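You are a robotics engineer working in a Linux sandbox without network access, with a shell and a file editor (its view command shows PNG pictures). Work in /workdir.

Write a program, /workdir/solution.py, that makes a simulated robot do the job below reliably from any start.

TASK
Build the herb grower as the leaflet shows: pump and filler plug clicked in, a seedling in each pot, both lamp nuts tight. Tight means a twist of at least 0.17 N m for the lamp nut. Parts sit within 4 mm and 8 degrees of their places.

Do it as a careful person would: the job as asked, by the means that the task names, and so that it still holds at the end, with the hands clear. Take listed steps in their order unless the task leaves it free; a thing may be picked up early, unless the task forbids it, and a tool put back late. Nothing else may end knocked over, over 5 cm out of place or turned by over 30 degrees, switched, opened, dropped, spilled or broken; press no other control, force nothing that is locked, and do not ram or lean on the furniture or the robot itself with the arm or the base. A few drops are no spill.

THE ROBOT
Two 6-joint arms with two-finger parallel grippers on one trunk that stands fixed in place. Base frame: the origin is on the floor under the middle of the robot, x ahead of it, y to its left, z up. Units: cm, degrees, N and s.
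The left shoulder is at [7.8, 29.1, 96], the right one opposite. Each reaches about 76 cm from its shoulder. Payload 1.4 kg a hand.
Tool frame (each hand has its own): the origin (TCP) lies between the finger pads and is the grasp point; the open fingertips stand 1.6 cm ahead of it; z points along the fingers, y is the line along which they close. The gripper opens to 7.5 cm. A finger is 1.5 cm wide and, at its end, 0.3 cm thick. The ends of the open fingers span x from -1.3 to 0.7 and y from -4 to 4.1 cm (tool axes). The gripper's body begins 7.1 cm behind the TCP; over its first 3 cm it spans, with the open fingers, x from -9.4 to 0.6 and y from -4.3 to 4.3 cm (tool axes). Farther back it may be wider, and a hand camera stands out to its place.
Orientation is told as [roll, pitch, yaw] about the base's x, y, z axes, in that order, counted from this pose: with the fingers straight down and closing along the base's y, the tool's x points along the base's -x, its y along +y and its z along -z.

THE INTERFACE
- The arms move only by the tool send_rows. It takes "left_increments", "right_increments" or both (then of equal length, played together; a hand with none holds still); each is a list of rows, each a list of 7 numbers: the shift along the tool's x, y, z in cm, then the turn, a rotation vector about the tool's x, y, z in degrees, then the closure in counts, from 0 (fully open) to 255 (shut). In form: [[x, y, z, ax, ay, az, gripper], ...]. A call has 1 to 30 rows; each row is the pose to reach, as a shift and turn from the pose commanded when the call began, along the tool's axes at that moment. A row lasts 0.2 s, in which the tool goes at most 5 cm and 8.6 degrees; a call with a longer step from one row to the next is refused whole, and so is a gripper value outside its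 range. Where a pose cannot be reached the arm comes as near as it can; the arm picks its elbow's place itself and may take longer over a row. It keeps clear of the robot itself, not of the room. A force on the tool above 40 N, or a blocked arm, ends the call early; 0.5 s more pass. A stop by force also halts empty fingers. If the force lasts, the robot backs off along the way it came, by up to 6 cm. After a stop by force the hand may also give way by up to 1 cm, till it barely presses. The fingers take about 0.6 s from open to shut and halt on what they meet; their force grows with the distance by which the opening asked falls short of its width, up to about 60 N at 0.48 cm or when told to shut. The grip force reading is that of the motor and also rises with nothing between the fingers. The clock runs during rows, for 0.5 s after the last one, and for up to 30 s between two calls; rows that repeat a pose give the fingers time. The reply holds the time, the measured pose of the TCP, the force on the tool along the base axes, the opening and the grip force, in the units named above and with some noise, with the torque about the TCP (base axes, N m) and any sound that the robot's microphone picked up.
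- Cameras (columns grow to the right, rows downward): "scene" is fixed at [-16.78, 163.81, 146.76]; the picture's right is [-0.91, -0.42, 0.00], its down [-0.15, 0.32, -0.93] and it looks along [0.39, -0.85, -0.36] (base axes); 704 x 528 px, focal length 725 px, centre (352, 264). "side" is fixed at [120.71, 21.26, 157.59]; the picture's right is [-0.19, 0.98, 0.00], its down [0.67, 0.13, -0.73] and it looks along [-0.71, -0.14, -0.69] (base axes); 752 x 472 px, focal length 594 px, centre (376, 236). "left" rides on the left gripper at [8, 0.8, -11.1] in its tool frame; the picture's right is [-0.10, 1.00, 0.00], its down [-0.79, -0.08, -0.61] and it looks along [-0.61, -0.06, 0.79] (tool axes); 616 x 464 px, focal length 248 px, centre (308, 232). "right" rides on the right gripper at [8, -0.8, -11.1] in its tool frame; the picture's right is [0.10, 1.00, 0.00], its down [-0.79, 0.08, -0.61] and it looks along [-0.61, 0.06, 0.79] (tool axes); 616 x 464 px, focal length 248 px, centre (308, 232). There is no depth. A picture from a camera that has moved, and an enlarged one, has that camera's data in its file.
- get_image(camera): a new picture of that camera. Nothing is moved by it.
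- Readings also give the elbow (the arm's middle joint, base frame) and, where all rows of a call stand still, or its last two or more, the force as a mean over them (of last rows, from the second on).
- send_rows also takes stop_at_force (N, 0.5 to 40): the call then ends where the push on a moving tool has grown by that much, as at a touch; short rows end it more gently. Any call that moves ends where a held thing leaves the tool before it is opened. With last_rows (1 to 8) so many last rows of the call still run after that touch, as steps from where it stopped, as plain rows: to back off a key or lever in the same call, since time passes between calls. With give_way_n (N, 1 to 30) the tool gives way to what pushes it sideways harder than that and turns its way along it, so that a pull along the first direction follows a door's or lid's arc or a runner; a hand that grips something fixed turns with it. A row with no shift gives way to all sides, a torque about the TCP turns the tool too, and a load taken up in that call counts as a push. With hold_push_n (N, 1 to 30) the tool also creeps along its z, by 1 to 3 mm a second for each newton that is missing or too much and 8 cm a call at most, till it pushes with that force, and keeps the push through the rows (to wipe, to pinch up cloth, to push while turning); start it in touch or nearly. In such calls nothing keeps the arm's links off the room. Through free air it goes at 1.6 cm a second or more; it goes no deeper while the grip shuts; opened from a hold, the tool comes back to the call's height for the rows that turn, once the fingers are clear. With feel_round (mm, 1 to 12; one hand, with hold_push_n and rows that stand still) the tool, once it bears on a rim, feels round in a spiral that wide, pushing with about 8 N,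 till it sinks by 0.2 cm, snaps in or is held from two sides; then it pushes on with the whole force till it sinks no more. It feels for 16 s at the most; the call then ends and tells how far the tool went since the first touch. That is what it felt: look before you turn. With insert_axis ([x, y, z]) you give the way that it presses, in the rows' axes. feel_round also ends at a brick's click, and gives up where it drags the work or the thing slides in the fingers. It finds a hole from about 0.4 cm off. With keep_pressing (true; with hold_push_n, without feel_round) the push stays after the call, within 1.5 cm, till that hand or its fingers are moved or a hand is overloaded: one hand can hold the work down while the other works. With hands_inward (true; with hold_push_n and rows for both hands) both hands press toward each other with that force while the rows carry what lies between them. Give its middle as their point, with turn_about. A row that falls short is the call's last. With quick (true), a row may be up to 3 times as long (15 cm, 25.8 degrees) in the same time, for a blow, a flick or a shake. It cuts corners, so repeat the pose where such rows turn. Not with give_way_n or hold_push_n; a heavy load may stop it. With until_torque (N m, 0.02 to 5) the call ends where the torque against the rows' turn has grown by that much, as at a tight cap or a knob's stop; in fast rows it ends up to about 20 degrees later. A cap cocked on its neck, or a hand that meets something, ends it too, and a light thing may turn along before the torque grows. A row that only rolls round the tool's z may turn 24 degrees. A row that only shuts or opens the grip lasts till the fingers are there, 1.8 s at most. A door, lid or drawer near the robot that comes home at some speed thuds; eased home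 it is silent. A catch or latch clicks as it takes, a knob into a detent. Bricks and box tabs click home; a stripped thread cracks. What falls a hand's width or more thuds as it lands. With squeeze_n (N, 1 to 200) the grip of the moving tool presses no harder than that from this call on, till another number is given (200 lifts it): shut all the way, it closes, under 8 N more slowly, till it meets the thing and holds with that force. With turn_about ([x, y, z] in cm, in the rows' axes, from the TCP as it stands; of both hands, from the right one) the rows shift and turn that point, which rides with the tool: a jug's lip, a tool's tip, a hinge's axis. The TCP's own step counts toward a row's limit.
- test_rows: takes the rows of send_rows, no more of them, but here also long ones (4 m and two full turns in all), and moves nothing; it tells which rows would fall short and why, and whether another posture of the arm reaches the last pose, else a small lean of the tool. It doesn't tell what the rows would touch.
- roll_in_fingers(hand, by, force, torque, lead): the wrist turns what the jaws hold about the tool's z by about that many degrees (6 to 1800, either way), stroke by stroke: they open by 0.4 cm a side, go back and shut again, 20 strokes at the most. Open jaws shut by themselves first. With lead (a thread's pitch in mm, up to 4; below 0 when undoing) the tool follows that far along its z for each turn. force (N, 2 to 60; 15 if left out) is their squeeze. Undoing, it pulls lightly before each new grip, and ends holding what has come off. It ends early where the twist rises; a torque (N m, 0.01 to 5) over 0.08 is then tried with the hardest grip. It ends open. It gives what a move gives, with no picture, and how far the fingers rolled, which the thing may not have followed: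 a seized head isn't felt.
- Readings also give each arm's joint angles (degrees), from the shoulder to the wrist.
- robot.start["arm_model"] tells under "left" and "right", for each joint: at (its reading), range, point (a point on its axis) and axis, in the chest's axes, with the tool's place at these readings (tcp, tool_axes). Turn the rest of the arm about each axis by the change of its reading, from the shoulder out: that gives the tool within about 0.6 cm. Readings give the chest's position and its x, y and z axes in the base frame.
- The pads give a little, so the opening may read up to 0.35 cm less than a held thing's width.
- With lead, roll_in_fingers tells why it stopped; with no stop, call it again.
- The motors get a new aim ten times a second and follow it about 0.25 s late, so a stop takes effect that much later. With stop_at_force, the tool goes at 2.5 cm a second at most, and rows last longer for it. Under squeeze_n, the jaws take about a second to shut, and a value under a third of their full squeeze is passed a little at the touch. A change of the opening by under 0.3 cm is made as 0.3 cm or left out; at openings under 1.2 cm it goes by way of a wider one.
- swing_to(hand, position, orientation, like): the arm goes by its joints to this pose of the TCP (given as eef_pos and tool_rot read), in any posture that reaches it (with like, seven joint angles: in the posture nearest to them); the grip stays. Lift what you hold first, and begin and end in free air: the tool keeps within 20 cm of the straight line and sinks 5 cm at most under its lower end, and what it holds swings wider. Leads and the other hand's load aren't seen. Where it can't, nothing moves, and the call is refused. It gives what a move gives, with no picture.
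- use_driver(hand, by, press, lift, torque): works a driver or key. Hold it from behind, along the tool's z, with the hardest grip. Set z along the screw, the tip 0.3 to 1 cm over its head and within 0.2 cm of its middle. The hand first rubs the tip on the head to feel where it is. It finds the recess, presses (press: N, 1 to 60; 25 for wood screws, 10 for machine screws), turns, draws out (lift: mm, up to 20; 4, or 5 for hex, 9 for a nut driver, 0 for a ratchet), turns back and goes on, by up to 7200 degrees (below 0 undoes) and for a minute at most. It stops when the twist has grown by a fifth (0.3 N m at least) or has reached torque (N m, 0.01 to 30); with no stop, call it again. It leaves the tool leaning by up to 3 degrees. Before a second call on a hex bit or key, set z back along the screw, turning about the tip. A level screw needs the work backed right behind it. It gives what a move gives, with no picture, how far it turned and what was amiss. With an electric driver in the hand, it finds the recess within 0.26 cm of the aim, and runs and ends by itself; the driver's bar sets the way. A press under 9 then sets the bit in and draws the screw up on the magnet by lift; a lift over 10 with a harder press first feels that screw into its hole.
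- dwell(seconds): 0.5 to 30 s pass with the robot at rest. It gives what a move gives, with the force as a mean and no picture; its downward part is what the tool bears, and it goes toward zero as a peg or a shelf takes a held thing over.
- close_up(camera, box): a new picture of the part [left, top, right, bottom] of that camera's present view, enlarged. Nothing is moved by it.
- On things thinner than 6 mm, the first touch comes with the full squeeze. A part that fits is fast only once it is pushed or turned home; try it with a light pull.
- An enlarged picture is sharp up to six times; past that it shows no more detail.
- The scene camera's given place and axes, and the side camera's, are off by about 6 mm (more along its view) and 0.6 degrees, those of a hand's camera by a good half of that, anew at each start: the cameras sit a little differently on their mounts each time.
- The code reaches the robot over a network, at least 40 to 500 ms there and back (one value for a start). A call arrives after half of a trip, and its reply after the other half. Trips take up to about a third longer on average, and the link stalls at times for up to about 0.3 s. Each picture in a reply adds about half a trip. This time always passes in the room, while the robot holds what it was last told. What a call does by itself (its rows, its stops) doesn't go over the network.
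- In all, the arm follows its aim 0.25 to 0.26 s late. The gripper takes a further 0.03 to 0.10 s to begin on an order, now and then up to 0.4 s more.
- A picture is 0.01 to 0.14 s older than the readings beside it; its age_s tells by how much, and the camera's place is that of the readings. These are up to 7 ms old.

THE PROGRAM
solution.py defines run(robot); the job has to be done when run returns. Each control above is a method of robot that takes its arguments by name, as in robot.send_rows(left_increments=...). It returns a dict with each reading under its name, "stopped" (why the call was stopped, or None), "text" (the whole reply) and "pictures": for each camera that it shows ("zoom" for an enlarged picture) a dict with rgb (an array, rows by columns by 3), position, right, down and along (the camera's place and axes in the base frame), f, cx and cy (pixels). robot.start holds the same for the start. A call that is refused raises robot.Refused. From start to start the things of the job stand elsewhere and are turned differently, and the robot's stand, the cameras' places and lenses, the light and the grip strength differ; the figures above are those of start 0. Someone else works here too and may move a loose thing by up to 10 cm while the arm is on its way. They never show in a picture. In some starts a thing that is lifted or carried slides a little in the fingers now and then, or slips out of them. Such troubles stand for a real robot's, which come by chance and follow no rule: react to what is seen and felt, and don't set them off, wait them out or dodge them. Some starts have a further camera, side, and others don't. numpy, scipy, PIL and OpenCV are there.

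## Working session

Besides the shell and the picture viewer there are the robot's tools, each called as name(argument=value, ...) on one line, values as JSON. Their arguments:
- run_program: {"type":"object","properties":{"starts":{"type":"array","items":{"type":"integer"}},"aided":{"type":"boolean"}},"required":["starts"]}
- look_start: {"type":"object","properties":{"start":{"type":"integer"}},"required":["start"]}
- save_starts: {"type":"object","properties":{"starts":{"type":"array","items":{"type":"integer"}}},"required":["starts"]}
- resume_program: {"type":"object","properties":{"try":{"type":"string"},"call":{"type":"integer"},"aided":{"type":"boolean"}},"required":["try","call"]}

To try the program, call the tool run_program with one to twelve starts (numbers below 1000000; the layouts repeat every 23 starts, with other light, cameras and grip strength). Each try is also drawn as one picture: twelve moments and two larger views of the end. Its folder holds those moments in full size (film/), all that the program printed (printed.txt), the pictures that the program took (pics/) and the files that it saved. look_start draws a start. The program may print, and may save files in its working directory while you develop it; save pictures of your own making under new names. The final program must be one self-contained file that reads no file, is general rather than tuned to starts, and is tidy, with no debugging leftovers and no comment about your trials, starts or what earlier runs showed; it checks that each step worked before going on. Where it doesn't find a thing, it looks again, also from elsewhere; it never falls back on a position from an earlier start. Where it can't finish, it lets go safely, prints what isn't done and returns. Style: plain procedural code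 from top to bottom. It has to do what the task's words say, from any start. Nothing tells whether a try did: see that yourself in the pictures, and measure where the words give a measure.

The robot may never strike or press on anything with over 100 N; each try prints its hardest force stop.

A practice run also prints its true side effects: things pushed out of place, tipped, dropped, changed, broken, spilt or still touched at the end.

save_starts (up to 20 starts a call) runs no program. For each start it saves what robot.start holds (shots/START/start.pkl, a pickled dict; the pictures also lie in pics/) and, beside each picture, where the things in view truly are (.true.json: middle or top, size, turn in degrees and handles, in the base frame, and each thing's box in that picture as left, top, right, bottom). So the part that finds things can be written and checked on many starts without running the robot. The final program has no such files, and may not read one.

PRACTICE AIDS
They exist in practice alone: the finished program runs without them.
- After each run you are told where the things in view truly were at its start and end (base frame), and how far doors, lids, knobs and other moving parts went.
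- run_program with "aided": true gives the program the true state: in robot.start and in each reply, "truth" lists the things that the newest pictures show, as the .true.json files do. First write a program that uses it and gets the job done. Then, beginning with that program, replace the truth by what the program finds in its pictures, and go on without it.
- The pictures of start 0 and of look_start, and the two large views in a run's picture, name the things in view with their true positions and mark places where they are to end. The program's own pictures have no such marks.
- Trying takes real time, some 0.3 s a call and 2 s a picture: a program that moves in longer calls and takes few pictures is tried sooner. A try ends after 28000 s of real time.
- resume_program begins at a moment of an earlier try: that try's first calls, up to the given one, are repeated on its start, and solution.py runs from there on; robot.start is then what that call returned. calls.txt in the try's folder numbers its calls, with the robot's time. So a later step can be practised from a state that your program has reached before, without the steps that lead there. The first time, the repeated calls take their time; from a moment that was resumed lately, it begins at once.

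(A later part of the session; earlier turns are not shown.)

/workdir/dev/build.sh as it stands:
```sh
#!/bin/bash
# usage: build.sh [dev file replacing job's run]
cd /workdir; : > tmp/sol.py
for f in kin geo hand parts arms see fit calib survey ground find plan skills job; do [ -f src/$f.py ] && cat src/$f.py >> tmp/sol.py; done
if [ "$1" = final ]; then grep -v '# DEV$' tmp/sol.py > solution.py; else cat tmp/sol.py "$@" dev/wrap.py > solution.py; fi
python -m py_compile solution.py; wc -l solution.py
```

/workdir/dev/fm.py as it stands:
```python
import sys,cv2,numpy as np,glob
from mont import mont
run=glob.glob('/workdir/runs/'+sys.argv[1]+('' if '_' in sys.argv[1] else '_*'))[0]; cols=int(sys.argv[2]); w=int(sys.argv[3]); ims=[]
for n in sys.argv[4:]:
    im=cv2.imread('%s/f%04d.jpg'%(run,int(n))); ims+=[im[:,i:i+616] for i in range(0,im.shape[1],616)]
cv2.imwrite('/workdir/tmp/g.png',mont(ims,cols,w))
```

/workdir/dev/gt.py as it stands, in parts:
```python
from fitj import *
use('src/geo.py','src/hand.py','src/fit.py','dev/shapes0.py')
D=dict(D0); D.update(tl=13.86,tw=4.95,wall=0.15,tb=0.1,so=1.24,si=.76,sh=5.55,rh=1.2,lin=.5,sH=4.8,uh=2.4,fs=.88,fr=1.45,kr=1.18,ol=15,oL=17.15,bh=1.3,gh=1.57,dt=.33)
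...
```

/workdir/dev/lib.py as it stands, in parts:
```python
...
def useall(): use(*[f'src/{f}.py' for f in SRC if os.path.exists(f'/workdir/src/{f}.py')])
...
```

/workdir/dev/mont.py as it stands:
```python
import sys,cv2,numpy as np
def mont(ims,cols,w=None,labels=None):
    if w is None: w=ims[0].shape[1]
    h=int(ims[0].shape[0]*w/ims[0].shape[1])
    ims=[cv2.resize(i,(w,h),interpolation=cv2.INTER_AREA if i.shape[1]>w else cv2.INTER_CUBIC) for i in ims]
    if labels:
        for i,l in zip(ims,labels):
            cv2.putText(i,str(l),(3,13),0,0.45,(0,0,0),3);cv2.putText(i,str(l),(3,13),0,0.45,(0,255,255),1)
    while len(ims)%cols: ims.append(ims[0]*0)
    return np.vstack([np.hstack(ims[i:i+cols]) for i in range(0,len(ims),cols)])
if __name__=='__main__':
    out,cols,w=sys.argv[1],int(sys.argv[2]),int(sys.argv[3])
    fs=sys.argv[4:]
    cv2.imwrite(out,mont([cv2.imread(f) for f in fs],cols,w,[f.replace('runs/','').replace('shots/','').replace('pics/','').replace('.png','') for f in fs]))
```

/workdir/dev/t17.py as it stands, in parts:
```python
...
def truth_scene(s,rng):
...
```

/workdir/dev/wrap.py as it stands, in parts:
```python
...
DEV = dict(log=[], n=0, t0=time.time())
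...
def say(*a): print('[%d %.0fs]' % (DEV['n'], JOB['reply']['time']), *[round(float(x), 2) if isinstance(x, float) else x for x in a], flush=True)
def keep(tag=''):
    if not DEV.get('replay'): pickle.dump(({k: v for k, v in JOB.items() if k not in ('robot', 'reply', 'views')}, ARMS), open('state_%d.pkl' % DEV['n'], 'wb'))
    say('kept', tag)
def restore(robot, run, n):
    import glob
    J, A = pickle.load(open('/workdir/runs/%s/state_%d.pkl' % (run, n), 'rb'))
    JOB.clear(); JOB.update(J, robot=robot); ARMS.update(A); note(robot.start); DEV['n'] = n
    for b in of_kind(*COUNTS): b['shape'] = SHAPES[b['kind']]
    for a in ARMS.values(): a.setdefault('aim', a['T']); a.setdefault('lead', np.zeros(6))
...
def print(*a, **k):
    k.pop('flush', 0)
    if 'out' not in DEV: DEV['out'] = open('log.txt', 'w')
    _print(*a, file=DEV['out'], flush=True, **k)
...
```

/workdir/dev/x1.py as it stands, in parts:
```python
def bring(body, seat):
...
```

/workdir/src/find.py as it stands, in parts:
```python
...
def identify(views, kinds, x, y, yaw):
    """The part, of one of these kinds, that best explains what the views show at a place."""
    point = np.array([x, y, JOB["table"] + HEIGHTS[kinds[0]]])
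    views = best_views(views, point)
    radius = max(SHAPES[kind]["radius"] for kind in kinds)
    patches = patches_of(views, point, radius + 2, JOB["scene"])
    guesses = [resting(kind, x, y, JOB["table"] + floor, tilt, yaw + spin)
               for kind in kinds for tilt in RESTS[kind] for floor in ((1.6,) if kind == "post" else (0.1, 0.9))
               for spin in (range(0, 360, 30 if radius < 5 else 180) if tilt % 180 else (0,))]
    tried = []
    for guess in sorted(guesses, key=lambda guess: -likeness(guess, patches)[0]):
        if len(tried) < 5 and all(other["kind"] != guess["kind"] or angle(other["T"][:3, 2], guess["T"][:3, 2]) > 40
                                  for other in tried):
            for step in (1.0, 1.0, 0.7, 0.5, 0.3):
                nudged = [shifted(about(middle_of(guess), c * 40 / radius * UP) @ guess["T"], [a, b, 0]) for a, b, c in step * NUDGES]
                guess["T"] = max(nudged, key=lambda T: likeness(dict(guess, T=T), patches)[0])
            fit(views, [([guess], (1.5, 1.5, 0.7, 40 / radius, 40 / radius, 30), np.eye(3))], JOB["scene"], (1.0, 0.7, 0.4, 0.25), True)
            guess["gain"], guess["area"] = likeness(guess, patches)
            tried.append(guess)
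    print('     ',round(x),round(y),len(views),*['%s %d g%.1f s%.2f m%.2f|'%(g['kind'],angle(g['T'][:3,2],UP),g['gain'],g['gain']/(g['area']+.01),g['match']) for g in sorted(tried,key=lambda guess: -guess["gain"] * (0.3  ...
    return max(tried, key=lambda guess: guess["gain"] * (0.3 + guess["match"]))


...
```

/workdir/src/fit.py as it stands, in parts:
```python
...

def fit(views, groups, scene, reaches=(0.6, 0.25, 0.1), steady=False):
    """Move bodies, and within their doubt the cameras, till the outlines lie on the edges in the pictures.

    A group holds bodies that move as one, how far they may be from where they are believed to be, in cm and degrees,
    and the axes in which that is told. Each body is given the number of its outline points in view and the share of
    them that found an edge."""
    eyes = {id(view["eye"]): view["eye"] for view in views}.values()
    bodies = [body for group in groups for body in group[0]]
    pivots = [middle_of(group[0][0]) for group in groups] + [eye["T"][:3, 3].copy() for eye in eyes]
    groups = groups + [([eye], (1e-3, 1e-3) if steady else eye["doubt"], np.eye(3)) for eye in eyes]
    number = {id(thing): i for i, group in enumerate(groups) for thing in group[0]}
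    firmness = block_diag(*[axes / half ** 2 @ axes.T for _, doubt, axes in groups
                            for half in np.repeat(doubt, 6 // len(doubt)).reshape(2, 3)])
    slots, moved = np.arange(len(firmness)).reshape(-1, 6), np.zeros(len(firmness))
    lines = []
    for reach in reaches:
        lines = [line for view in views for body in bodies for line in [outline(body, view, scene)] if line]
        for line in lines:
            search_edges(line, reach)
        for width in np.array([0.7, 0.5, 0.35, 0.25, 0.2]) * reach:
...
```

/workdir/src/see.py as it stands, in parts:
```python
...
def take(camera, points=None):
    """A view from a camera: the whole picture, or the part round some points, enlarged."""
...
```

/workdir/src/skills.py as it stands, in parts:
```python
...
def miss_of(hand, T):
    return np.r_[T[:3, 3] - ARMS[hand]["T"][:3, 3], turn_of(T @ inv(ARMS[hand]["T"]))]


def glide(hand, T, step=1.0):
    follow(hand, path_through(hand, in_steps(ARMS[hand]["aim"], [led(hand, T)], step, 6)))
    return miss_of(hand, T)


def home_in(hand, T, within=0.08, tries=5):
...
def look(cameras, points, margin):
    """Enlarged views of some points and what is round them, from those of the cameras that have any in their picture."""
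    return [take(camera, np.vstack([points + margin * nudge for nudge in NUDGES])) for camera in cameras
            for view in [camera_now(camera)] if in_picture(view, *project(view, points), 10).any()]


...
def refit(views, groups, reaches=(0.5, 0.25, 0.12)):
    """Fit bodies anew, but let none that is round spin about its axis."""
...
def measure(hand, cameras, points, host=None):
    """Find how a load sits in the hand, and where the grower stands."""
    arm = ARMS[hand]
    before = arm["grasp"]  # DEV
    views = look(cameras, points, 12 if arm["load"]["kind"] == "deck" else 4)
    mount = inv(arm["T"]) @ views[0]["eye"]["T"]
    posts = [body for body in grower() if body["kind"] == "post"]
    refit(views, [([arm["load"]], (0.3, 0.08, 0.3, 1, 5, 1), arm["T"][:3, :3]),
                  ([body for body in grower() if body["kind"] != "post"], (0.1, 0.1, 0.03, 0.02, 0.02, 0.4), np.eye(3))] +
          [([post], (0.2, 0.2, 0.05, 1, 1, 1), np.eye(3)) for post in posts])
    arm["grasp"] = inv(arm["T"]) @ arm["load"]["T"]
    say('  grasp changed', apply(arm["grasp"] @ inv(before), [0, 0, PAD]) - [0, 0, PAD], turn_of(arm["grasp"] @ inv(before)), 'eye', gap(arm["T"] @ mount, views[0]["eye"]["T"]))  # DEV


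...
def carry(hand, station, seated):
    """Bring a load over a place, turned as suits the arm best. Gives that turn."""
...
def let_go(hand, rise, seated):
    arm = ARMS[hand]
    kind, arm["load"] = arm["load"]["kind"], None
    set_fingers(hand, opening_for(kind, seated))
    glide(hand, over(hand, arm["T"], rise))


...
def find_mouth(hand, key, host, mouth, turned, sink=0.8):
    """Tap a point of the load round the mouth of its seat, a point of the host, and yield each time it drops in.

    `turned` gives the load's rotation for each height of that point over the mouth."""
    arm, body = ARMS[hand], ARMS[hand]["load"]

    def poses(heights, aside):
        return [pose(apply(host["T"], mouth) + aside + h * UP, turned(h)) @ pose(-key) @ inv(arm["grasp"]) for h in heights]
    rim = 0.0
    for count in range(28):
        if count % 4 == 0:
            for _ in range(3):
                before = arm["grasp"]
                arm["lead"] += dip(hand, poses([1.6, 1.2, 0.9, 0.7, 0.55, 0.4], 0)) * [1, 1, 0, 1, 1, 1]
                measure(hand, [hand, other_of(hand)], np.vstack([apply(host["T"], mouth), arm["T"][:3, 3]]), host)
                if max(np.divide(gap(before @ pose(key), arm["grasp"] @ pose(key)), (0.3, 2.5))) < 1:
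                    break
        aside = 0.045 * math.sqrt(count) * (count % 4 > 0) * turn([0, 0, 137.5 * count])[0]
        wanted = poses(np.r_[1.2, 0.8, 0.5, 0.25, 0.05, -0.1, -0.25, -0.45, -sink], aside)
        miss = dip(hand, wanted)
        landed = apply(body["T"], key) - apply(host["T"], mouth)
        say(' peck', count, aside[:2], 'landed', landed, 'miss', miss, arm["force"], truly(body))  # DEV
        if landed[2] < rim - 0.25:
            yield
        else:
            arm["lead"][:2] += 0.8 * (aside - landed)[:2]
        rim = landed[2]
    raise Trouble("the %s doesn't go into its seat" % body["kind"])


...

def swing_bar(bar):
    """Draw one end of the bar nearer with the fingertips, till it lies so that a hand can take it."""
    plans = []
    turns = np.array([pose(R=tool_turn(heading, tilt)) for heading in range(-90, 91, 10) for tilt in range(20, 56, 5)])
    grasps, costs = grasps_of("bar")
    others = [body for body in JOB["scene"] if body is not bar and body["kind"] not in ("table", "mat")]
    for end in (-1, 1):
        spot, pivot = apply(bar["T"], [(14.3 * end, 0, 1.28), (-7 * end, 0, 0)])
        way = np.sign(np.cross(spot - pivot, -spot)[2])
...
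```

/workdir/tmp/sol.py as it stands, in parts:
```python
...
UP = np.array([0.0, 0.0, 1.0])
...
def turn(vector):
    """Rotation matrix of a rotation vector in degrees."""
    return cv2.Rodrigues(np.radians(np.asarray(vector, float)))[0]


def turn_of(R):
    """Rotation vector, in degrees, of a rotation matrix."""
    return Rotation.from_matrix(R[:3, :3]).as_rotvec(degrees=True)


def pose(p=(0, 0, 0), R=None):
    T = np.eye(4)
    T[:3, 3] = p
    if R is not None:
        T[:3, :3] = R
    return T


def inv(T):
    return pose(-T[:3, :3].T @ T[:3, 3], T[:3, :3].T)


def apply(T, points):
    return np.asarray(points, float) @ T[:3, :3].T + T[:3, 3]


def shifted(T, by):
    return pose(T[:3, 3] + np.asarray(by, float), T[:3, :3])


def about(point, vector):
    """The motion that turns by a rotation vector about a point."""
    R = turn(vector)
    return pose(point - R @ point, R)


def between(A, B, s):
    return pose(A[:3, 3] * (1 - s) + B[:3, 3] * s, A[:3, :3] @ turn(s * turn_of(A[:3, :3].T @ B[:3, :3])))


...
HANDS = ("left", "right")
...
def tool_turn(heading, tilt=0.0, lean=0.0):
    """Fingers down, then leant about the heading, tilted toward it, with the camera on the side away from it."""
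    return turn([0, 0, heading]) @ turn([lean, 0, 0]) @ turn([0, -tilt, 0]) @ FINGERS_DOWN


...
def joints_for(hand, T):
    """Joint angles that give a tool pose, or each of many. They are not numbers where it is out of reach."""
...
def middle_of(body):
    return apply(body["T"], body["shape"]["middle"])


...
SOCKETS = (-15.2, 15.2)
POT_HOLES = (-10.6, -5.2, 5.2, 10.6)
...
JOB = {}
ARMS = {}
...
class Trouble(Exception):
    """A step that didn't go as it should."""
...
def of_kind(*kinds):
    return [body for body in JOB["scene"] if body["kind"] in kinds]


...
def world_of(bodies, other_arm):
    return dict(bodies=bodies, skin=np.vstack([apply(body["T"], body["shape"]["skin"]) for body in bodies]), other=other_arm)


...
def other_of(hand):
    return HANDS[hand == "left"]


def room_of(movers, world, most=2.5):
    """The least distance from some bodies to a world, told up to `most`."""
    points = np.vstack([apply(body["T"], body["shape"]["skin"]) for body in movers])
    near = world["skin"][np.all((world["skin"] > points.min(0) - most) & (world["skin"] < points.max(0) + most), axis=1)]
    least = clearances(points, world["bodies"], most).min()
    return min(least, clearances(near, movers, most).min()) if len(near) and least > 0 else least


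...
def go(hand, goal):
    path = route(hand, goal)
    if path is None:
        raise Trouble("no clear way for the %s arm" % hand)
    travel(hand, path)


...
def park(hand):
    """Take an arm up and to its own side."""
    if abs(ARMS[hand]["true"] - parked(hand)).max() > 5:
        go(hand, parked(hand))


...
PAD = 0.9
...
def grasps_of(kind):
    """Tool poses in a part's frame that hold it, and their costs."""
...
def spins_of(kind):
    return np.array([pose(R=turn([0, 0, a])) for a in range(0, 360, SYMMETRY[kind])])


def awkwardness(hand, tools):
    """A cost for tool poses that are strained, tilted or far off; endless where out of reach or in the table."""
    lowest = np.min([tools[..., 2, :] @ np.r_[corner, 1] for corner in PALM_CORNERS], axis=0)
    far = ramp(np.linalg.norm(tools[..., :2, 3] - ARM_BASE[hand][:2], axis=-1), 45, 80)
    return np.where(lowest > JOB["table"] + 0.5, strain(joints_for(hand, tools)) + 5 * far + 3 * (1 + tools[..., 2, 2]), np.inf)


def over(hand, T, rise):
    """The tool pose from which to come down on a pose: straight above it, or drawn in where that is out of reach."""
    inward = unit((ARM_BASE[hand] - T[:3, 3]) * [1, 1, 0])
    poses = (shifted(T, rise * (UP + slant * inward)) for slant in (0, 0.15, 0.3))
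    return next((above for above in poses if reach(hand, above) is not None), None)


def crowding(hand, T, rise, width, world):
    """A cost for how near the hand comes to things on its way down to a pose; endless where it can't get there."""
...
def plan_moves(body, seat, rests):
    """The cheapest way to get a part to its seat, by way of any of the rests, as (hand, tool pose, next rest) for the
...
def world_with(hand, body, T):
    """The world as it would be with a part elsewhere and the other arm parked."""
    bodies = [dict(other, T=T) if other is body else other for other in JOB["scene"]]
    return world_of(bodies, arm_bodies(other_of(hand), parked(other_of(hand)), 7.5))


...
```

```bash
cd /workdir && python - <<'E'
s=open('src/skills.py').read()
i=s.index('def swing_bar')
s=s[:i]+'''def plan_draw(bar):
    """How best to hook the shut fingers behind the bar and draw it nearer: the hand, its two poses and the bar's motion."""
    plans = []
    turns = np.array([pose(R=tool_turn(*angles)) for angles in itertools.product(range(-120, 121, 15), range(0, 51, 10), range(-50, 51, 10))])
    grasps, costs = grasps_of("bar")
    others = world_of([body for body in JOB["scene"] if body is not bar and body["kind"] not in ("table", "mat")], [])
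    far = np.sign(bar["T"][:2, 1] @ bar["T"][:2, 3])
    for x in (-14.5, 0, 14.5):
        spot = apply(bar["T"], [x, 2.7 * far, 0.55])
        for pull in range(2, 8):
            motion = about(apply(bar["T"], [-0.6 * x, 0, 0]), -np.degrees(far * pull / (1.6 * x)) * UP) if x else pose(-far * pull * bar["T"][:3, 1])
            if room_of([dict(bar, T=motion @ bar["T"])], others) < 0.4:
                break
            ease = min((awkwardness(hand, motion @ bar["T"] @ spins_of("bar") @ grasps[:, None]) + costs[:, None]).min() for hand in HANDS)
            tools = np.array([pose(spot + d * far * bar["T"][:3, 1]) @ turns @ pose([0, 0, -1.55]) for d in (0.6, -pull)])
            for hand in HANDS:
                cost = awkwardness(hand, tools).sum(0) + 20 * (far * turns[:, :3, 2] @ bar["T"][:3, 1]) ** 2
                plans += [(min(ease, 40) + cost[i] / 2 - pull, hand, tools[:, i], motion) for i in np.argsort(cost)[:4]]
    for cost, hand, tools, motion in sorted(plans, key=lambda plan: plan[0]):
        world = world_with(hand, bar, shifted(bar["T"], -2 * UP))
        if cost < np.inf and sum(crowding(hand, T, 4, 0, world) for T in tools) < np.inf:
            print('   draw', round(cost, 1), hand, tools[:, :3, 3].ravel(), tools[0, :3, 2], turn_of(motion), joints_for(hand, tools[0]).round())  # DEV
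            return hand, *tools, motion
    raise Trouble("the bar can't be drawn nearer")


def draw_bar(bar):
    hand, behind, near, motion = plan_draw(bar)
    park(other_of(hand))
    ARMS[hand]["counts"] = 250
    go(hand, joints_for(hand, over(hand, behind, 4)))
    home_in(hand, shifted(behind, 1.4 * UP), 0.2, 2)
    home_in(hand, behind, 0.2, 2)
    glide(hand, near, 0.7)
    say('pulled', miss_of(hand, near), ARMS[hand]["force"])  # DEV
    glide(hand, between(near, behind, 0.2))
    glide(hand, over(hand, between(near, behind, 0.2), 6))
    bar["T"] = motion @ bar["T"]
    refit([take(hand)], [([bar], (1.5, 1.5, 0.03, 0.1, 0.1, 6), np.eye(3))], (2.5, 1.5, 0.8, 0.4, 0.2))
'''
open('src/skills.py','w').write(s)
x=open('dev/x1.py').read().replace('swing_bar','draw_bar')
open('dev/x1.py','w').write(x)
E
cat > dev/t20.py <<'E'
from lib import *
useall()
exec(open('dev/t17.py').read().split("if __name__")[0].split('useall()')[1])
for s in sys.argv[1:]:
  truth_scene(s,np.random.default_rng(int(s))); tank=of_kind('tank')[0]['T']
  for kind,x,z in [('pump',0,.4),('deck',0,5.3),('plug',0,7.77)]+[('pot',x,3.15) for x in POT_HOLES[::-1]]+[('seedling',x,3.45) for x in POT_HOLES]+[('post',x,2.4) for x in SOCKETS]:
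    L=[b for b in of_kind(kind) if not b.get('done')]
    if L: L[0].update(T=tank@pose([x,0,z]),done=True)
  b=of_kind('bar')[0]; print('start',s,b['T'][:3,3],tank[:3,3]); seat=tank@pose([0,0,17.35])
  for i in range(4):
    p=plan_moves(b,seat,[])
    if p and p[3]<32: break
    try: h,A,B,m=plan_draw(b)
    except Trouble as e: print(e); break
    b['T']=m@b['T']
E
export OMP_NUM_THREADS=1; time python dev/t20.py 0 3 21 5 1 2
```

```text
start 0 [66.8  5.  74.9] [52.  12.5 74.9]
   draw 10.8 right [ 69.55 -10.43  76.57  63.95 -10.43  76.57] [ 0.35  0.6  -0.72] [  0.     0.   -12.35] [ 13.  77.  41.  28.  30. 105.]
   plan bar 41.0 3 
      r 0 [64.94  5.2  74.9 ] tilt 0 th 50 c15.6 [16. 84. 25. 42. 42. 50.] 
      r 1 [52.   12.5  92.25] tilt 0 th 50 c13.5 [26. 52. 47. 53. 43. 52.]
   draw 22.8 left [70.49 18.66 76.79 67.95 19.22 76.79] [ 0.5  -0.   -0.87] [0.   0.   4.94] [-7. 79. 32. 39.  4. 96.]
   draw 42.8 left [68.78 19.98 76.71 66.2  20.32 76.71] [ 0.37 -0.45 -0.81] [0.   0.   4.94] [ -7.  73.  43.  37. -24. -98.]
   draw 42.1 left [66.92 20.51 76.71 64.32 20.63 76.71] [ 0.3  -0.5  -0.81] [0.   0.   4.94] [ -5.  76.  35.  46. -28. -85.]
start 3 [71.8 -5.  74.9] [57.   2.5 74.9]
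   draw 18.3 right [ 74.31 -20.51  76.31  66.71 -20.51  76.31] [ 0.51  0.65 -0.56] [  0.     0.   -17.29] [  2.  81.  40.  15.  40. 101.]
   draw 5.4 right [ 67.61 -20.35  76.61  64.17 -19.29  76.61] [ 0.29  0.6  -0.75] [ 0.    0.   -7.41] [  3.  74.  43.  40.  35. 102.]
the bar can't be drawn nearer
start 21 [61.8 35.  74.9] [47.  42.5 74.9]
   draw -3.1 left [64.67 20.9  76.88 57.07 20.9  76.88] [ 0.28 -0.25 -0.93] [  0.     0.   -17.29] [-10.  68.  49.  44. -12. -95.]
   plan bar 20.0 62 
      l 0 [59.21 35.39 74.9 ] tilt 0 th 20 c3.8 [ 4. 70. 42. 60. 19. 68.] 
      l 1 [47.   42.5  92.25] tilt 0 th 20 c4.2 [15. 33. 69. 72. 19. 75.]
start 5 [50.8 50.8 74.9] [35.  45.6 74.9]
   plan bar 18.9 80 
      l 0 [50.8 50.8 74.9] tilt 0 th 0 c2.9 [ 20.  68.  48.  64.   0. -65.] 
      l 1 [35.   45.6  92.25] tilt 0 th 0 c4.0 [ 36.  11. 102.  67.   0.  99.]
start 1 [66.8  0.  74.9] [52.   7.5 74.9]
   draw 2.3 right [ 69.62 -15.66  76.36  62.02 -15.66  76.36] [ 0.31  0.75 -0.59] [  0.     0.   -17.29] [  5.  78.  42.  28.  46. 101.]
   plan bar 32.2 11 
      r 0 [64.21  0.39 74.9 ] tilt 0 th 50 c10.6 [15. 72. 49. 26. 40. 45.] 
      r 1 [52.    7.5  92.25] tilt 0 th 50 c9.6 [24. 49. 51. 53. 44. 55.]
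   draw 3.3 right [ 62.81 -15.3   76.71  59.38 -14.23  76.71] [ 0.16  0.56 -0.81] [ 0.    0.   -7.41] [10. 69. 49. 45. 32. 96.]
   plan bar 51.2 26 
      r 0 [63.17  0.8  74.9 ] tilt 0 th 45 c19.2 [12. 55. 80. 13. 34. 43.] 
      r 1 [52.    7.5  92.25] tilt 0 th 45 c19.9 [18. 46. 54. 62. 42. 65.]
   draw 6.2 left [71.24 12.32 76.62 67.06 14.24 76.62] [ 0.63  0.17 -0.75] [0.   0.   9.88] [-17.  77.  41.  26.  20. 104.]
   plan bar 50.3 25 
      r 0 [61.76  1.3  74.9 ] tilt 0 th 40 c18.6 [12. 63. 62. 34. 35. 56.] 
      r 1 [52.    7.5  92.25] tilt 0 th 40 c19.8 [20. 49. 48. 68. 37. 65.]
   draw 7.0 left [67.89 14.21 76.77 65.38 14.87 76.77] [ 0.49  0.17 -0.85] [0.   0.   4.94] [-15.  73.  43.  37.  17. 104.]
start 2 [66.8  0.  74.9] [52.   7.5 74.9]
   draw 2.3 right [ 69.62 -15.66  76.36  62.02 -15.66  76.36] [ 0.31  0.75 -0.59] [  0.     0.   -17.29] [  5.  78.  42.  28.  46. 101.]
   plan bar 32.2 11 
      r 0 [64.21  0.39 74.9 ] tilt 0 th 50 c10.6 [15. 72. 49. 26. 40. 45.] 
      r 1 [52.    7.5  92.25] tilt 0 th 50 c9.6 [24. 49. 51. 53. 44. 55.]
   draw 3.3 right [ 62.81 -15.3   76.71  59.38 -14.23  76.71] [ 0.16  0.56 -0.81] [ 0.    0.   -7.41] [10. 69. 49. 45. 32. 96.]
   plan bar 51.2 26 
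      r 0 [63.17  0.8  74.9 ] tilt 0 th 45 c19.2 [12. 55. 80. 13. 34. 43.] 
      r 1 [52.    7.5  92.25] tilt 0 th 45 c19.9 [18. 46. 54. 62. 42. 65.]
   draw 6.2 left [71.24 12.32 76.62 67.06 14.24 76.62] [ 0.63  0.17 -0.75] [0.   0.   9.88] [-17.  77.  41.  26.  20. 104.]
   plan bar 50.3 25 
      r 0 [61.76  1.3  74.9 ] tilt 0 th 40 c18.6 [12. 63. 62. 34. 35. 56.] 
      r 1 [52.    7.5  92.25] tilt 0 th 40 c19.8 [20. 49. 48. 68. 37. 65.]
   draw 7.0 left [67.89 14.21 76.77 65.38 14.87 76.77] [ 0.49  0.17 -0.85] [0.   0.   4.94] [-15.  73.  43.  37.  17. 104.]
real	0m10.739s
user	0m10.432s
sys	0m0.117s
```

```bash
cd /workdir && sed -i 's|seat=tank@pose(\[0,0,17.35\])|seat=tank@pose([0,0,17.75],turn([9*np.sign(tank[:2,1]@tank[:2,3]),0,0]))|' dev/t20.py && sed -i 's|    if p and p\[3\]<32: break|    if not p or p[3]>32: p=plan_moves(b,seat,free_rests(b))\n    if p: break|' dev/t20.py && export OMP_NUM_THREADS=1; time python dev/t20.py $(seq 0 22)
```

```text
start 0 [66.8  5.  74.9] [52.  12.5 74.9]
   draw 10.8 right [ 69.55 -10.43  76.57  63.95 -10.43  76.57] [ 0.35  0.6  -0.72] [  0.     0.   -12.35] [ 13.  77.  41.  28.  30. 105.]
   plan bar 41.6 3 
      r 0 [64.94  5.2  74.9 ] tilt 0 th 50 c15.6 [16. 84. 25. 42. 42. 50.] 
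      r 1 [52.   12.5  92.65] tilt 9 th 50 c14.1 [28. 42. 65. 38. 39. 54.]
   plan bar 41.6 3 
      r 0 [64.94  5.2  74.9 ] tilt 0 th 50 c15.6 [16. 84. 25. 42. 42. 50.] 
      r 1 [52.   12.5  92.65] tilt 9 th 50 c14.1 [28. 42. 65. 38. 39. 54.]
start 1 [66.8  0.  74.9] [52.   7.5 74.9]
   draw 2.3 right [ 69.62 -15.66  76.36  62.02 -15.66  76.36] [ 0.31  0.75 -0.59] [  0.     0.   -17.29] [  5.  78.  42.  28.  46. 101.]
   plan bar 32.7 12 
      r 0 [64.21  0.39 74.9 ] tilt 0 th 45 c10.8 [16. 76. 39. 36. 36. 47.] 
      r 1 [52.    7.5  92.65] tilt 9 th 45 c10.0 [27. 42. 62. 44. 35. 57.]
   plan bar 32.7 12 
      r 0 [64.21  0.39 74.9 ] tilt 0 th 45 c10.8 [16. 76. 39. 36. 36. 47.] 
      r 1 [52.    7.5  92.65] tilt 9 th 45 c10.0 [27. 42. 62. 44. 35. 57.]
start 2 [66.8  0.  74.9] [52.   7.5 74.9]
   draw 2.3 right [ 69.62 -15.66  76.36  62.02 -15.66  76.36] [ 0.31  0.75 -0.59] [  0.     0.   -17.29] [  5.  78.  42.  28.  46. 101.]
   plan bar 32.7 12 
      r 0 [64.21  0.39 74.9 ] tilt 0 th 45 c10.8 [16. 76. 39. 36. 36. 47.] 
      r 1 [52.    7.5  92.65] tilt 9 th 45 c10.0 [27. 42. 62. 44. 35. 57.]
   plan bar 32.7 12 
      r 0 [64.21  0.39 74.9 ] tilt 0 th 45 c10.8 [16. 76. 39. 36. 36. 47.] 
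      r 1 [52.    7.5  92.65] tilt 9 th 45 c10.0 [27. 42. 62. 44. 35. 57.]
start 3 [71.8 -5.  74.9] [57.   2.5 74.9]
   draw 18.3 right [ 74.31 -20.51  76.31  66.71 -20.51  76.31] [ 0.51  0.65 -0.56] [  0.     0.   -17.29] [  2.  81.  40.  15.  40. 101.]
   draw 5.4 right [ 67.61 -20.35  76.61  64.17 -19.29  76.61] [ 0.29  0.6  -0.75] [ 0.    0.   -7.41] [  3.  74.  43.  40.  35. 102.]
   plan bar 52.3 18 
      r 0 [68.17 -4.2  74.9 ] tilt 0 th 40 c20.0 [ 7. 69. 51. 37. 33. 51.] 
      r 1 [57.    2.5  92.65] tilt 9 th 40 c20.2 [14. 50. 45. 65. 37. 73.]
   plan bar 52.3 18 
      r 0 [68.17 -4.2  74.9 ] tilt 0 th 40 c20.0 [ 7. 69. 51. 37. 33. 51.] 
      r 1 [57.    2.5  92.65] tilt 9 th 40 c20.2 [14. 50. 45. 65. 37. 73.]
start 4 [66.8  0.  74.9] [52.   7.5 74.9]
   draw 2.3 right [ 69.62 -15.66  76.36  62.02 -15.66  76.36] [ 0.31  0.75 -0.59] [  0.     0.   -17.29] [  5.  78.  42.  28.  46. 101.]
   plan bar 32.7 12 
      r 0 [64.21  0.39 74.9 ] tilt 0 th 45 c10.8 [16. 76. 39. 36. 36. 47.] 
      r 1 [52.    7.5  92.65] tilt 9 th 45 c10.0 [27. 42. 62. 44. 35. 57.]
   plan bar 32.7 12 
      r 0 [64.21  0.39 74.9 ] tilt 0 th 45 c10.8 [16. 76. 39. 36. 36. 47.] 
      r 1 [52.    7.5  92.65] tilt 9 th 45 c10.0 [27. 42. 62. 44. 35. 57.]
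start 5 [50.8 50.8 74.9] [35.  45.6 74.9]
   plan bar 19.6 96 
      l 0 [50.8 50.8 74.9] tilt 0 th 0 c2.9 [ 20.  68.  48.  64.   0. -65.] 
      l 1 [35.   45.6  92.65] tilt 9 th 0 c4.6 [ 19.   8. 104.  59.   4. -64.]
start 6 [66.8  0.  74.9] [51.9  2.3 74.9]
   draw 2.3 right [ 69.62 -15.66  76.36  62.02 -15.66  76.36] [ 0.31  0.75 -0.59] [  0.     0.   -17.29] [  5.  78.  42.  28.  46. 101.]
the bar can't be drawn nearer
start 7 [66.8 10.  74.9] [52.  17.5 74.9]
   draw 6.3 right [69.6  -5.69 76.31 62.   -5.69 76.31] [ 0.32  0.76 -0.56] [  0.     0.   -17.29] [ 14.  79.  45.  14.  41. 103.]
   plan bar 39.5 4 
      r 0 [64.21 10.39 74.9 ] tilt 0 th 50 c13.0 [22. 76. 41. 26. 36. 38.] 
      r 1 [52.   17.5  92.65] tilt 9 th 50 c14.5 [33. 49. 53. 39. 36. 49.]
   plan bar 39.5 4 
      r 0 [64.21 10.39 74.9 ] tilt 0 th 50 c13.0 [22. 76. 41. 26. 36. 38.] 
      r 1 [52.   17.5  92.65] tilt 9 th 50 c14.5 [33. 49. 53. 39. 36. 49.]
start 8 [66.8 10.  74.9] [52.  17.5 74.9]
   draw 6.3 right [69.6  -5.69 76.31 62.   -5.69 76.31] [ 0.32  0.76 -0.56] [  0.     0.   -17.29] [ 14.  79.  45.  14.  41. 103.]
   plan bar 39.5 4 
      r 0 [64.21 10.39 74.9 ] tilt 0 th 50 c13.0 [22. 76. 41. 26. 36. 38.] 
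      r 1 [52.   17.5  92.65] tilt 9 th 50 c14.5 [33. 49. 53. 39. 36. 49.]
   plan bar 39.5 4 
      r 0 [64.21 10.39 74.9 ] tilt 0 th 50 c13.0 [22. 76. 41. 26. 36. 38.] 
      r 1 [52.   17.5  92.65] tilt 9 th 50 c14.5 [33. 49. 53. 39. 36. 49.]
start 9 [66.8 10.  74.9] [52.  17.5 74.9]
   draw 6.3 right [69.6  -5.69 76.31 62.   -5.69 76.31] [ 0.32  0.76 -0.56] [  0.     0.   -17.29] [ 14.  79.  45.  14.  41. 103.]
   plan bar 39.5 4 
      r 0 [64.21 10.39 74.9 ] tilt 0 th 50 c13.0 [22. 76. 41. 26. 36. 38.] 
      r 1 [52.   17.5  92.65] tilt 9 th 50 c14.5 [33. 49. 53. 39. 36. 49.]
   plan bar 39.5 4 
      r 0 [64.21 10.39 74.9 ] tilt 0 th 50 c13.0 [22. 76. 41. 26. 36. 38.] 
      r 1 [52.   17.5  92.65] tilt 9 th 50 c14.5 [33. 49. 53. 39. 36. 49.]
start 10 [66.8  5.  74.9] [52.  12.5 74.9]
   draw 3.7 right [ 69.55 -10.43  76.57  61.95 -10.43  76.57] [ 0.35  0.6  -0.72] [  0.     0.   -17.29] [ 13.  77.  41.  28.  30. 105.]
   plan bar 33.9 7 
      r 0 [64.21  5.39 74.9 ] tilt 0 th 50 c11.3 [20. 77. 39. 28. 37. 40.] 
      r 1 [52.   12.5  92.65] tilt 9 th 50 c10.6 [31. 46. 59. 38. 37. 51.]
   plan bar 33.9 7 
      r 0 [64.21  5.39 74.9 ] tilt 0 th 50 c11.3 [20. 77. 39. 28. 37. 40.] 
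      r 1 [52.   12.5  92.65] tilt 9 th 50 c10.6 [31. 46. 59. 38. 37. 51.]
start 11 [66.8  0.  74.9] [52.   7.5 74.9]
   draw 2.3 right [ 69.62 -15.66  76.36  62.02 -15.66  76.36] [ 0.31  0.75 -0.59] [  0.     0.   -17.29] [  5.  78.  42.  28.  46. 101.]
   plan bar 32.7 12 
      r 0 [64.21  0.39 74.9 ] tilt 0 th 45 c10.8 [16. 76. 39. 36. 36. 47.] 
      r 1 [52.    7.5  92.65] tilt 9 th 45 c10.0 [27. 42. 62. 44. 35. 57.]
   plan bar 32.7 12 
      r 0 [64.21  0.39 74.9 ] tilt 0 th 45 c10.8 [16. 76. 39. 36. 36. 47.] 
      r 1 [52.    7.5  92.65] tilt 9 th 45 c10.0 [27. 42. 62. 44. 35. 57.]
start 12 [66.8  0.  74.9] [52.   7.5 74.9]
   draw 2.3 right [ 69.62 -15.66  76.36  62.02 -15.66  76.36] [ 0.31  0.75 -0.59] [  0.     0.   -17.29] [  5.  78.  42.  28.  46. 101.]
   plan bar 32.7 12 
      r 0 [64.21  0.39 74.9 ] tilt 0 th 45 c10.8 [16. 76. 39. 36. 36. 47.] 
      r 1 [52.    7.5  92.65] tilt 9 th 45 c10.0 [27. 42. 62. 44. 35. 57.]
   plan bar 32.7 12 
      r 0 [64.21  0.39 74.9 ] tilt 0 th 45 c10.8 [16. 76. 39. 36. 36. 47.] 
      r 1 [52.    7.5  92.65] tilt 9 th 45 c10.0 [27. 42. 62. 44. 35. 57.]
start 13 [66.8  5.  74.9] [52.  12.5 74.9]
   draw 3.7 right [ 69.55 -10.43  76.57  61.95 -10.43  76.57] [ 0.35  0.6  -0.72] [  0.     0.   -17.29] [ 13.  77.  41.  28.  30. 105.]
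   plan bar 33.9 7 
      r 0 [64.21  5.39 74.9 ] tilt 0 th 50 c11.3 [20. 77. 39. 28. 37. 40.] 
      r 1 [52.   12.5  92.65] tilt 9 th 50 c10.6 [31. 46. 59. 38. 37. 51.]
   plan bar 33.9 7 
      r 0 [64.21  5.39 74.9 ] tilt 0 th 50 c11.3 [20. 77. 39. 28. 37. 40.] 
      r 1 [52.   12.5  92.65] tilt 9 th 50 c10.6 [31. 46. 59. 38. 37. 51.]
start 14 [66.8  0.  74.9] [52.   7.5 74.9]
   draw 2.3 right [ 69.62 -15.66  76.36  62.02 -15.66  76.36] [ 0.31  0.75 -0.59] [  0.     0.   -17.29] [  5.  78.  42.  28.  46. 101.]
   plan bar 32.7 12 
      r 0 [64.21  0.39 74.9 ] tilt 0 th 45 c10.8 [16. 76. 39. 36. 36. 47.] 
      r 1 [52.    7.5  92.65] tilt 9 th 45 c10.0 [27. 42. 62. 44. 35. 57.]
   plan bar 32.7 12 
      r 0 [64.21  0.39 74.9 ] tilt 0 th 45 c10.8 [16. 76. 39. 36. 36. 47.] 
      r 1 [52.    7.5  92.65] tilt 9 th 45 c10.0 [27. 42. 62. 44. 35. 57.]
start 15 [66.8  0.  74.9] [52.   7.5 74.9]
   draw 2.3 right [ 69.62 -15.66  76.36  62.02 -15.66  76.36] [ 0.31  0.75 -0.59] [  0.     0.   -17.29] [  5.  78.  42.  28.  46. 101.]
   plan bar 32.7 12 
      r 0 [64.21  0.39 74.9 ] tilt 0 th 45 c10.8 [16. 76. 39. 36. 36. 47.] 
      r 1 [52.    7.5  92.65] tilt 9 th 45 c10.0 [27. 42. 62. 44. 35. 57.]
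   plan bar 32.7 12 
      r 0 [64.21  0.39 74.9 ] tilt 0 th 45 c10.8 [16. 76. 39. 36. 36. 47.] 
      r 1 [52.    7.5  92.65] tilt 9 th 45 c10.0 [27. 42. 62. 44. 35. 57.]
start 16 [66.8 10.  74.9] [52.  17.5 74.9]
   draw 6.3 right [69.6  -5.69 76.31 62.   -5.69 76.31] [ 0.32  0.76 -0.56] [  0.     0.   -17.29] [ 14.  79.  45.  14.  41. 103.]
   plan bar 39.5 4 
      r 0 [64.21 10.39 74.9 ] tilt 0 th 50 c13.0 [22. 76. 41. 26. 36. 38.] 
      r 1 [52.   17.5  92.65] tilt 9 th 50 c14.5 [33. 49. 53. 39. 36. 49.]
   plan bar 39.5 4 
      r 0 [64.21 10.39 74.9 ] tilt 0 th 50 c13.0 [22. 76. 41. 26. 36. 38.] 
      r 1 [52.   17.5  92.65] tilt 9 th 50 c14.5 [33. 49. 53. 39. 36. 49.]
start 17 [66.8  0.  74.9] [52.   7.5 74.9]
   draw 2.3 right [ 69.62 -15.66  76.36  62.02 -15.66  76.36] [ 0.31  0.75 -0.59] [  0.     0.   -17.29] [  5.  78.  42.  28.  46. 101.]
   plan bar 32.7 12 
      r 0 [64.21  0.39 74.9 ] tilt 0 th 45 c10.8 [16. 76. 39. 36. 36. 47.] 
      r 1 [52.    7.5  92.65] tilt 9 th 45 c10.0 [27. 42. 62. 44. 35. 57.]
   plan bar 32.7 12 
      r 0 [64.21  0.39 74.9 ] tilt 0 th 45 c10.8 [16. 76. 39. 36. 36. 47.] 
      r 1 [52.    7.5  92.65] tilt 9 th 45 c10.0 [27. 42. 62. 44. 35. 57.]
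start 18 [66.8  5.  74.9] [52.  12.5 74.9]
   draw 3.7 right [ 69.55 -10.43  76.57  61.95 -10.43  76.57] [ 0.35  0.6  -0.72] [  0.     0.   -17.29] [ 13.  77.  41.  28.  30. 105.]
   plan bar 33.9 7 
      r 0 [64.21  5.39 74.9 ] tilt 0 th 50 c11.3 [20. 77. 39. 28. 37. 40.] 
      r 1 [52.   12.5  92.65] tilt 9 th 50 c10.6 [31. 46. 59. 38. 37. 51.]
   plan bar 33.9 7 
      r 0 [64.21  5.39 74.9 ] tilt 0 th 50 c11.3 [20. 77. 39. 28. 37. 40.] 
      r 1 [52.   12.5  92.65] tilt 9 th 50 c10.6 [31. 46. 59. 38. 37. 51.]
start 19 [66.8  0.  74.9] [52.   7.5 74.9]
   draw 2.3 right [ 69.62 -15.66  76.36  62.02 -15.66  76.36] [ 0.31  0.75 -0.59] [  0.     0.   -17.29] [  5.  78.  42.  28.  46. 101.]
   plan bar 32.7 12 
      r 0 [64.21  0.39 74.9 ] tilt 0 th 45 c10.8 [16. 76. 39. 36. 36. 47.] 
      r 1 [52.    7.5  92.65] tilt 9 th 45 c10.0 [27. 42. 62. 44. 35. 57.]
   plan bar 32.7 12 
      r 0 [64.21  0.39 74.9 ] tilt 0 th 45 c10.8 [16. 76. 39. 36. 36. 47.] 
      r 1 [52.    7.5  92.65] tilt 9 th 45 c10.0 [27. 42. 62. 44. 35. 57.]
start 20 [66.8 -5.  74.9] [52.   2.5 74.9]
   draw 1.5 right [ 69.53 -20.2   76.71  61.93 -20.2   76.71] [ 0.37  0.45 -0.81] [  0.     0.   -17.29] [ 6. 77. 36. 41. 24. 98.]
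   plan bar 31.7 17 
      r 0 [64.21 -4.61 74.9 ] tilt 0 th 45 c10.2 [11. 72. 46. 36. 38. 52.] 
      r 1 [52.    2.5  92.65] tilt 9 th 45 c9.6 [22. 38. 69. 45. 38. 62.]
start 21 [61.8 35.  74.9] [47.  42.5 74.9]
   draw -3.1 left [64.67 20.9  76.88 57.07 20.9  76.88] [ 0.28 -0.25 -0.93] [  0.     0.   -17.29] [-10.  68.  49.  44. -12. -95.]
   plan bar 20.7 76 
      l 0 [59.21 35.39 74.9 ] tilt 0 th 20 c3.8 [ 4. 70. 42. 60. 19. 68.] 
      l 1 [47.   42.5  92.65] tilt 9 th 20 c4.8 [16. 23. 84. 58. 17. 74.]
start 22 [66.8  0.  74.9] [52.   7.5 74.9]
   draw 2.3 right [ 69.62 -15.66  76.36  62.02 -15.66  76.36] [ 0.31  0.75 -0.59] [  0.     0.   -17.29] [  5.  78.  42.  28.  46. 101.]
   plan bar 32.7 11 
      r 0 [64.21  0.39 74.9 ] tilt 0 th 45 c10.8 [16. 76. 39. 36. 36. 47.] 
      r 1 [52.    7.5  92.65] tilt 9 th 45 c10.0 [27. 42. 62. 44. 35. 57.]
   plan bar 32.7 11 
      r 0 [64.21  0.39 74.9 ] tilt 0 th 45 c10.8 [16. 76. 39. 36. 36. 47.] 
      r 1 [52.    7.5  92.65] tilt 9 th 45 c10.0 [27. 42. 62. 44. 35. 57.]
real	2m28.559s
user	2m28.171s
sys	0m0.285s
```

```bash
cd /workdir && python - <<'E'
import re
s=open('src/fit.py').read()
s=s.replace('''    A group holds bodies that move as one, how far they may be from where they are believed to be, in cm and degrees,
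    and the axes in which that is told.''','''    A group holds bodies that move as one, how far they may be from where they are believed to be, in cm and degrees,
    and the frame in which that is told.''')
s=s.replace('''    pivots = [middle_of(group[0][0]) for group in groups] + [eye["T"][:3, 3].copy() for eye in eyes]
    groups = groups + [([eye], (1e-3, 1e-3) if steady else eye["doubt"], np.eye(3)) for eye in eyes]
''','''    groups = groups + [([eye], (1e-3, 1e-3) if steady else eye["doubt"], eye["T"]) for eye in eyes]
    pivots = [frame[:3, 3].copy() for _, _, frame in groups]
''')
s=s.replace('''[axes / half ** 2 @ axes.T for _, doubt, axes in groups''','''[frame[:3, :3] / half ** 2 @ frame[:3, :3].T for _, doubt, frame in groups''')
s=s.replace('''def fit(views''','''def alone(body, *doubt):
    """A group of one body, with its doubt told about its middle."""
    return [body], doubt, pose(middle_of(body))


def fit(views''')
open('src/fit.py','w').write(s)
s=open('src/find.py').read()
s=s.replace("[([guess], (1.5, 1.5, 0.7, 40 / radius, 40 / radius, 30), np.eye(3))]","[alone(guess, 1.5, 1.5, 0.7, 40 / radius, 40 / radius, 30)]")
open('src/find.py','w').write(s)
for f in ('src/skills.py','dev/x1.py'):
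    s=open(f).read()
    s=re.sub(r'\(\[(\w+)\], \(([\d\., ]+)\), np.eye\(3\)\)',r'alone(\1, \2)',s)
    s=s.replace('''(0.3, 0.08, 0.3, 1, 5, 1), arm["T"][:3, :3])''','''(0.3, 0.08, 0.3, 1, 5, 1), arm["T"] @ pose(PAD * UP))''')
    s=s.replace('''(0.1, 0.1, 0.03, 0.02, 0.02, 0.4), np.eye(3))]''','''(0.1, 0.1, 0.03, 0.02, 0.02, 0.4), of_kind("tank")[0]["T"])]''')
    open(f,'w').write(s)
E
grep -n "np.eye(3))" src/*.py dev/x1.py
cat >> dev/x1.py <<'E'
def leaning(seat):
    tank = of_kind('tank')[0]['T']
    return seat @ pose(0.4 * UP, turn([8 * np.sign(tank[:2, 1] @ tank[:2, 3]), 0, 0]))
def hang_bar(hand, seat):
    arm = ARMS[hand]; bar = arm['load']; tank = of_kind('tank')[0]
    seat = seat @ carry(hand, tank['T'] @ seat, True)
    keep('over bar')
    level = tank['T'] @ seat
    keys = sorted(np.outer(SOCKETS, [1, 0, 0]), key=lambda key: -np.linalg.norm(apply(arm['grasp'], key)))
    posts = [min(of_kind('post'), key=lambda post: math.dist(middle_of(post), apply(level, key))) for key in keys]
    tip = 17.15 * UP
    def pitched(rise):
        return level[:3, :3] @ turn([0, -np.degrees(rise / (2 * keys[1][0])), 0])
    for key, post in zip(keys, posts): measure(hand, [hand, other_of(hand)], np.vstack([apply(bar['T'], key), apply(post['T'], tip)]))
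    for _ in find_mouth(hand, keys[0], posts[0], tip, lambda h: pitched(1.7)): break
    keep('first stud')
    for _ in find_mouth(hand, keys[1], posts[1], tip, lambda h: pitched(h + 1.2)): break
    keep('second stud')
    say('down', glide(hand, shifted(arm['T'], (level[2, 3] - bar['T'][2, 3]) * UP), 0.4), arm['force'])
    let_go(hand, 4, True)
    refit(look([hand, other_of(hand)], apply(bar['T'], bar['shape']['points']), 1.5), [alone(bar, 0.2, 0.2, 0.5, 2, 8, 2)])
    say('seat', apply(inv(tank['T']), bar['T'][:3, 3]))
    bar['seated'] = True; keep('bar')
E
sed -i 's|measure(hand, \[hand, other_of(hand)\], np.vstack(\[apply(host\["T"\], mouth), arm\["T"\]\[:3, 3\]\]), host)|measure(hand, [hand, other_of(hand)], np.vstack([apply(host["T"], mouth), arm["T"][:3, 3]])[:1 if body["kind"] == "bar" else 2])|' src/skills.py
cat > dev/x2.py <<'E'
def run(robot):
    restore(robot, '020_start0', 402)
    bar = of_kind('bar')[0]; seat = leaning(pose([0, 0, 17.35]))
    hand = bring(bar, seat); keep('bar held')
    hang_bar(hand, seat)
E
dev/build.sh dev/x1.py dev/x2.py
```

```text
src/calib.py:107:        spread = np.linalg.inv(sum_by(which, pull.transpose(0, 2, 1) @ pull) + 1e-6 * np.eye(3))
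1770 solution.py
```

resume_program(try="020_start0", call=402, aided=true)

```text
start 0: the program ran to its end; ended at 702 s after 19 calls; force stops 0; side effects: none; picture: runs/021_start0/film.png
truly, at the start (base frame, cm): grower tank middle [52.0, 12.5, 77.9], turned -90.0 degrees; pot deck middle [64.5, 39.5, 76.4], turned -90.0 degrees; grow pot middle [42.3, 58.2, 75.8], turned 177.0 degrees; seedling plug middle [41.0, -22.0, 78.2], turned -85.0 degrees; grow pot middle [54.0, 43.0, 77.0], turned -90.0 degrees; seedling plug middle [46.2, -14.8, 78.2], turned -53.0 degrees; grow pot middle [43.6, 36.9, 77.0], turned -158.0 degrees; seedling plug middle [37.6, -27.7, 77.3], turned -103.0 degrees; grow pot middle [42.2, 14.3, 77.0], turned -91.0 degrees; seedling plug middle [66.8, -31.1, 77.3], turned -44.0 degrees; lamp post middle [60.6, -17.5, 76.4], turned -90.0 degrees; lamp post middle [60.6, -24.0, 76.4], turned -90.0 degrees; lamp bar middle [66.8, 5.0, 75.7], turned -90.0 degrees; water pump middle [48.1, 51.5, 76.2], turned -147.0 degrees; filler plug middle [37.0, 44.8, 74.9], turned 141.0 degrees; lamp nut middle [57.6, -10.5, 75.5], turned -115.0 degrees
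truly, at the end (base frame, cm): grower tank middle [52.0, 12.5, 77.9], turned -90.0 degrees; pot deck middle [52.0, 12.4, 81.7], turned -90.0 degrees; grow pot middle [52.2, 23.0, 80.2], turned 90.0 degrees; seedling plug middle [41.0, -22.0, 78.2], turned -85.0 degrees; grow pot middle [52.0, 17.7, 80.2], turned -4.0 degrees; seedling plug middle [46.2, -14.8, 78.2], turned -53.0 degrees; grow pot middle [52.2, 7.2, 80.2], turned 18.0 degrees; seedling plug middle [52.2, 7.1, 81.8], turned -94.0 degrees; grow pot middle [52.1, 1.9, 80.2], turned 120.0 degrees; seedling plug middle [52.1, 1.9, 81.8], turned -22.0 degrees; lamp post middle [52.1, 27.6, 85.9], turned -90.0 degrees; lamp post middle [52.0, -2.7, 85.9], turned -90.0 degrees; lamp bar middle [63.6, 5.2, 75.7], turned -94.0 degrees; filler plug middle [52.0, 12.4, 83.6], turned -167.0 degrees; lamp nut middle [57.6, -10.5, 75.5], turned -115.0 degrees; lamp nut middle [39.7, -8.2, 75.5], turned 44.0 degrees
Traceback (most recent call last):
  File "solution.py", line 1766, in run
    try: _run(_Proxy(robot))
         ~~~~^^^^^^^^^^^^^^^
  File "solution.py", line 1712, in run
    hand = bring(bar, seat); keep('bar held')
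  File "solution.py", line 1653, in bring
    draw_bar(body); keep('swung'); continue
    ~~~~~~~~^^^^^^
  File "solution.py", line 1608, in draw_bar
    hand, behind, near, motion = plan_draw(bar)
                                 ~~~~~~~~~^^^^^
  File "solution.py", line 1604, in plan_draw
    raise Trouble("the bar can't be drawn nearer")
<run_path>.Trouble: the bar can't be drawn nearer

real 60 s, cpu 12 s
```

```bash
cd /workdir && cat runs/021_start0/log.txt | head -40; ls runs/021_start0; rm -f tmp/g.png; python dev/fm.py 021_start0 3 600 $(ls runs/021_start0 | grep '^f0' | sed 's/f0*//;s/.jpg//')
```

```text
   draw 9.9 right [ 69.53 -10.45  76.58  63.93 -10.45  76.56] [ 0.35  0.6  -0.72] [  0.     0.   -12.35] [ 13.  77.  41.  28.  30. 105.]
[405 671s]    home [ 0.01 -0.1  -0.43 -0.12  0.23  0.1 ] [1.3 0.6 0.6]
[406 672s]    home [ 0.09 -0.04 -0.02 -0.06 -0.02  0.08] [-1.3 -0.1  0. ]
[407 672s]    home [-0.12 -0.11 -0.26 -0.09  0.25  0.04] [2.3 0.5 0.6]
[408 675s] pulled [-1.05 -0.04 -0.64 -0.46  2.57 -0.15] [2.5 1.4 0. ]
[411 678s]   refit bar n366 m0.88 err [ 0.07  0.04 -0.01] tilt 0.2/0 |
[411 678s] kept swung
   draw 42.2 left [69.27 18.68 76.82 65.7  19.17 76.8 ] [ 0.49  0.17 -0.85] [0.   0.   7.41] [-10.  74.  41.  37.  15.  99.]
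[414 694s]    home [-0.22  0.   -0.48  0.05  0.25  0.35] [ 5.2 -1.  -0.6]
[415 695s]    home [ 0.2  -0.09  0.58 -0.01 -0.57  0.11] [-8.4  2.   0.4]
[416 696s]    home [-0.25 -0.24 -0.41  0.02  0.45 -0.41] [ 5.6 -1.3 -1. ]
[417 697s]    home [ 0.04  0.08  0.28 -0.06  0.05 -0.18] [-5.6  1.5  3.2]
[418 699s] pulled [-0.8   0.15 -0.4   0.39  2.01 -0.35] [ 3.4 -0.6  1.1]
[421 702s]   refit bar n223 m0.97 err [-0.    0.04 -0.02] tilt 0.2/0 |
[421 702s] kept swung
Traceback (most recent call last):
  File "solution.py", line 1766, in run
    try: _run(_Proxy(robot))
         ~~~~^^^^^^^^^^^^^^^
  File "solution.py", line 1712, in run
    hand = bring(bar, seat); keep('bar held')
  File "solution.py", line 1653, in bring
    draw_bar(body); keep('swung'); continue
    ~~~~~~~~^^^^^^
  File "solution.py", line 1608, in draw_bar
    hand, behind, near, motion = plan_draw(bar)
                                 ~~~~~~~~~^^^^^
  File "solution.py", line 1604, in plan_draw
    raise Trouble("the bar can't be drawn nearer")
<run_path>.Trouble: the bar can't be drawn nearer

calls.txt
f0411.jpg
f0421.jpg
film
film.png
log.pkl
log.txt
pics
printed.txt
solution.py
state_411.pkl
state_421.pkl
```

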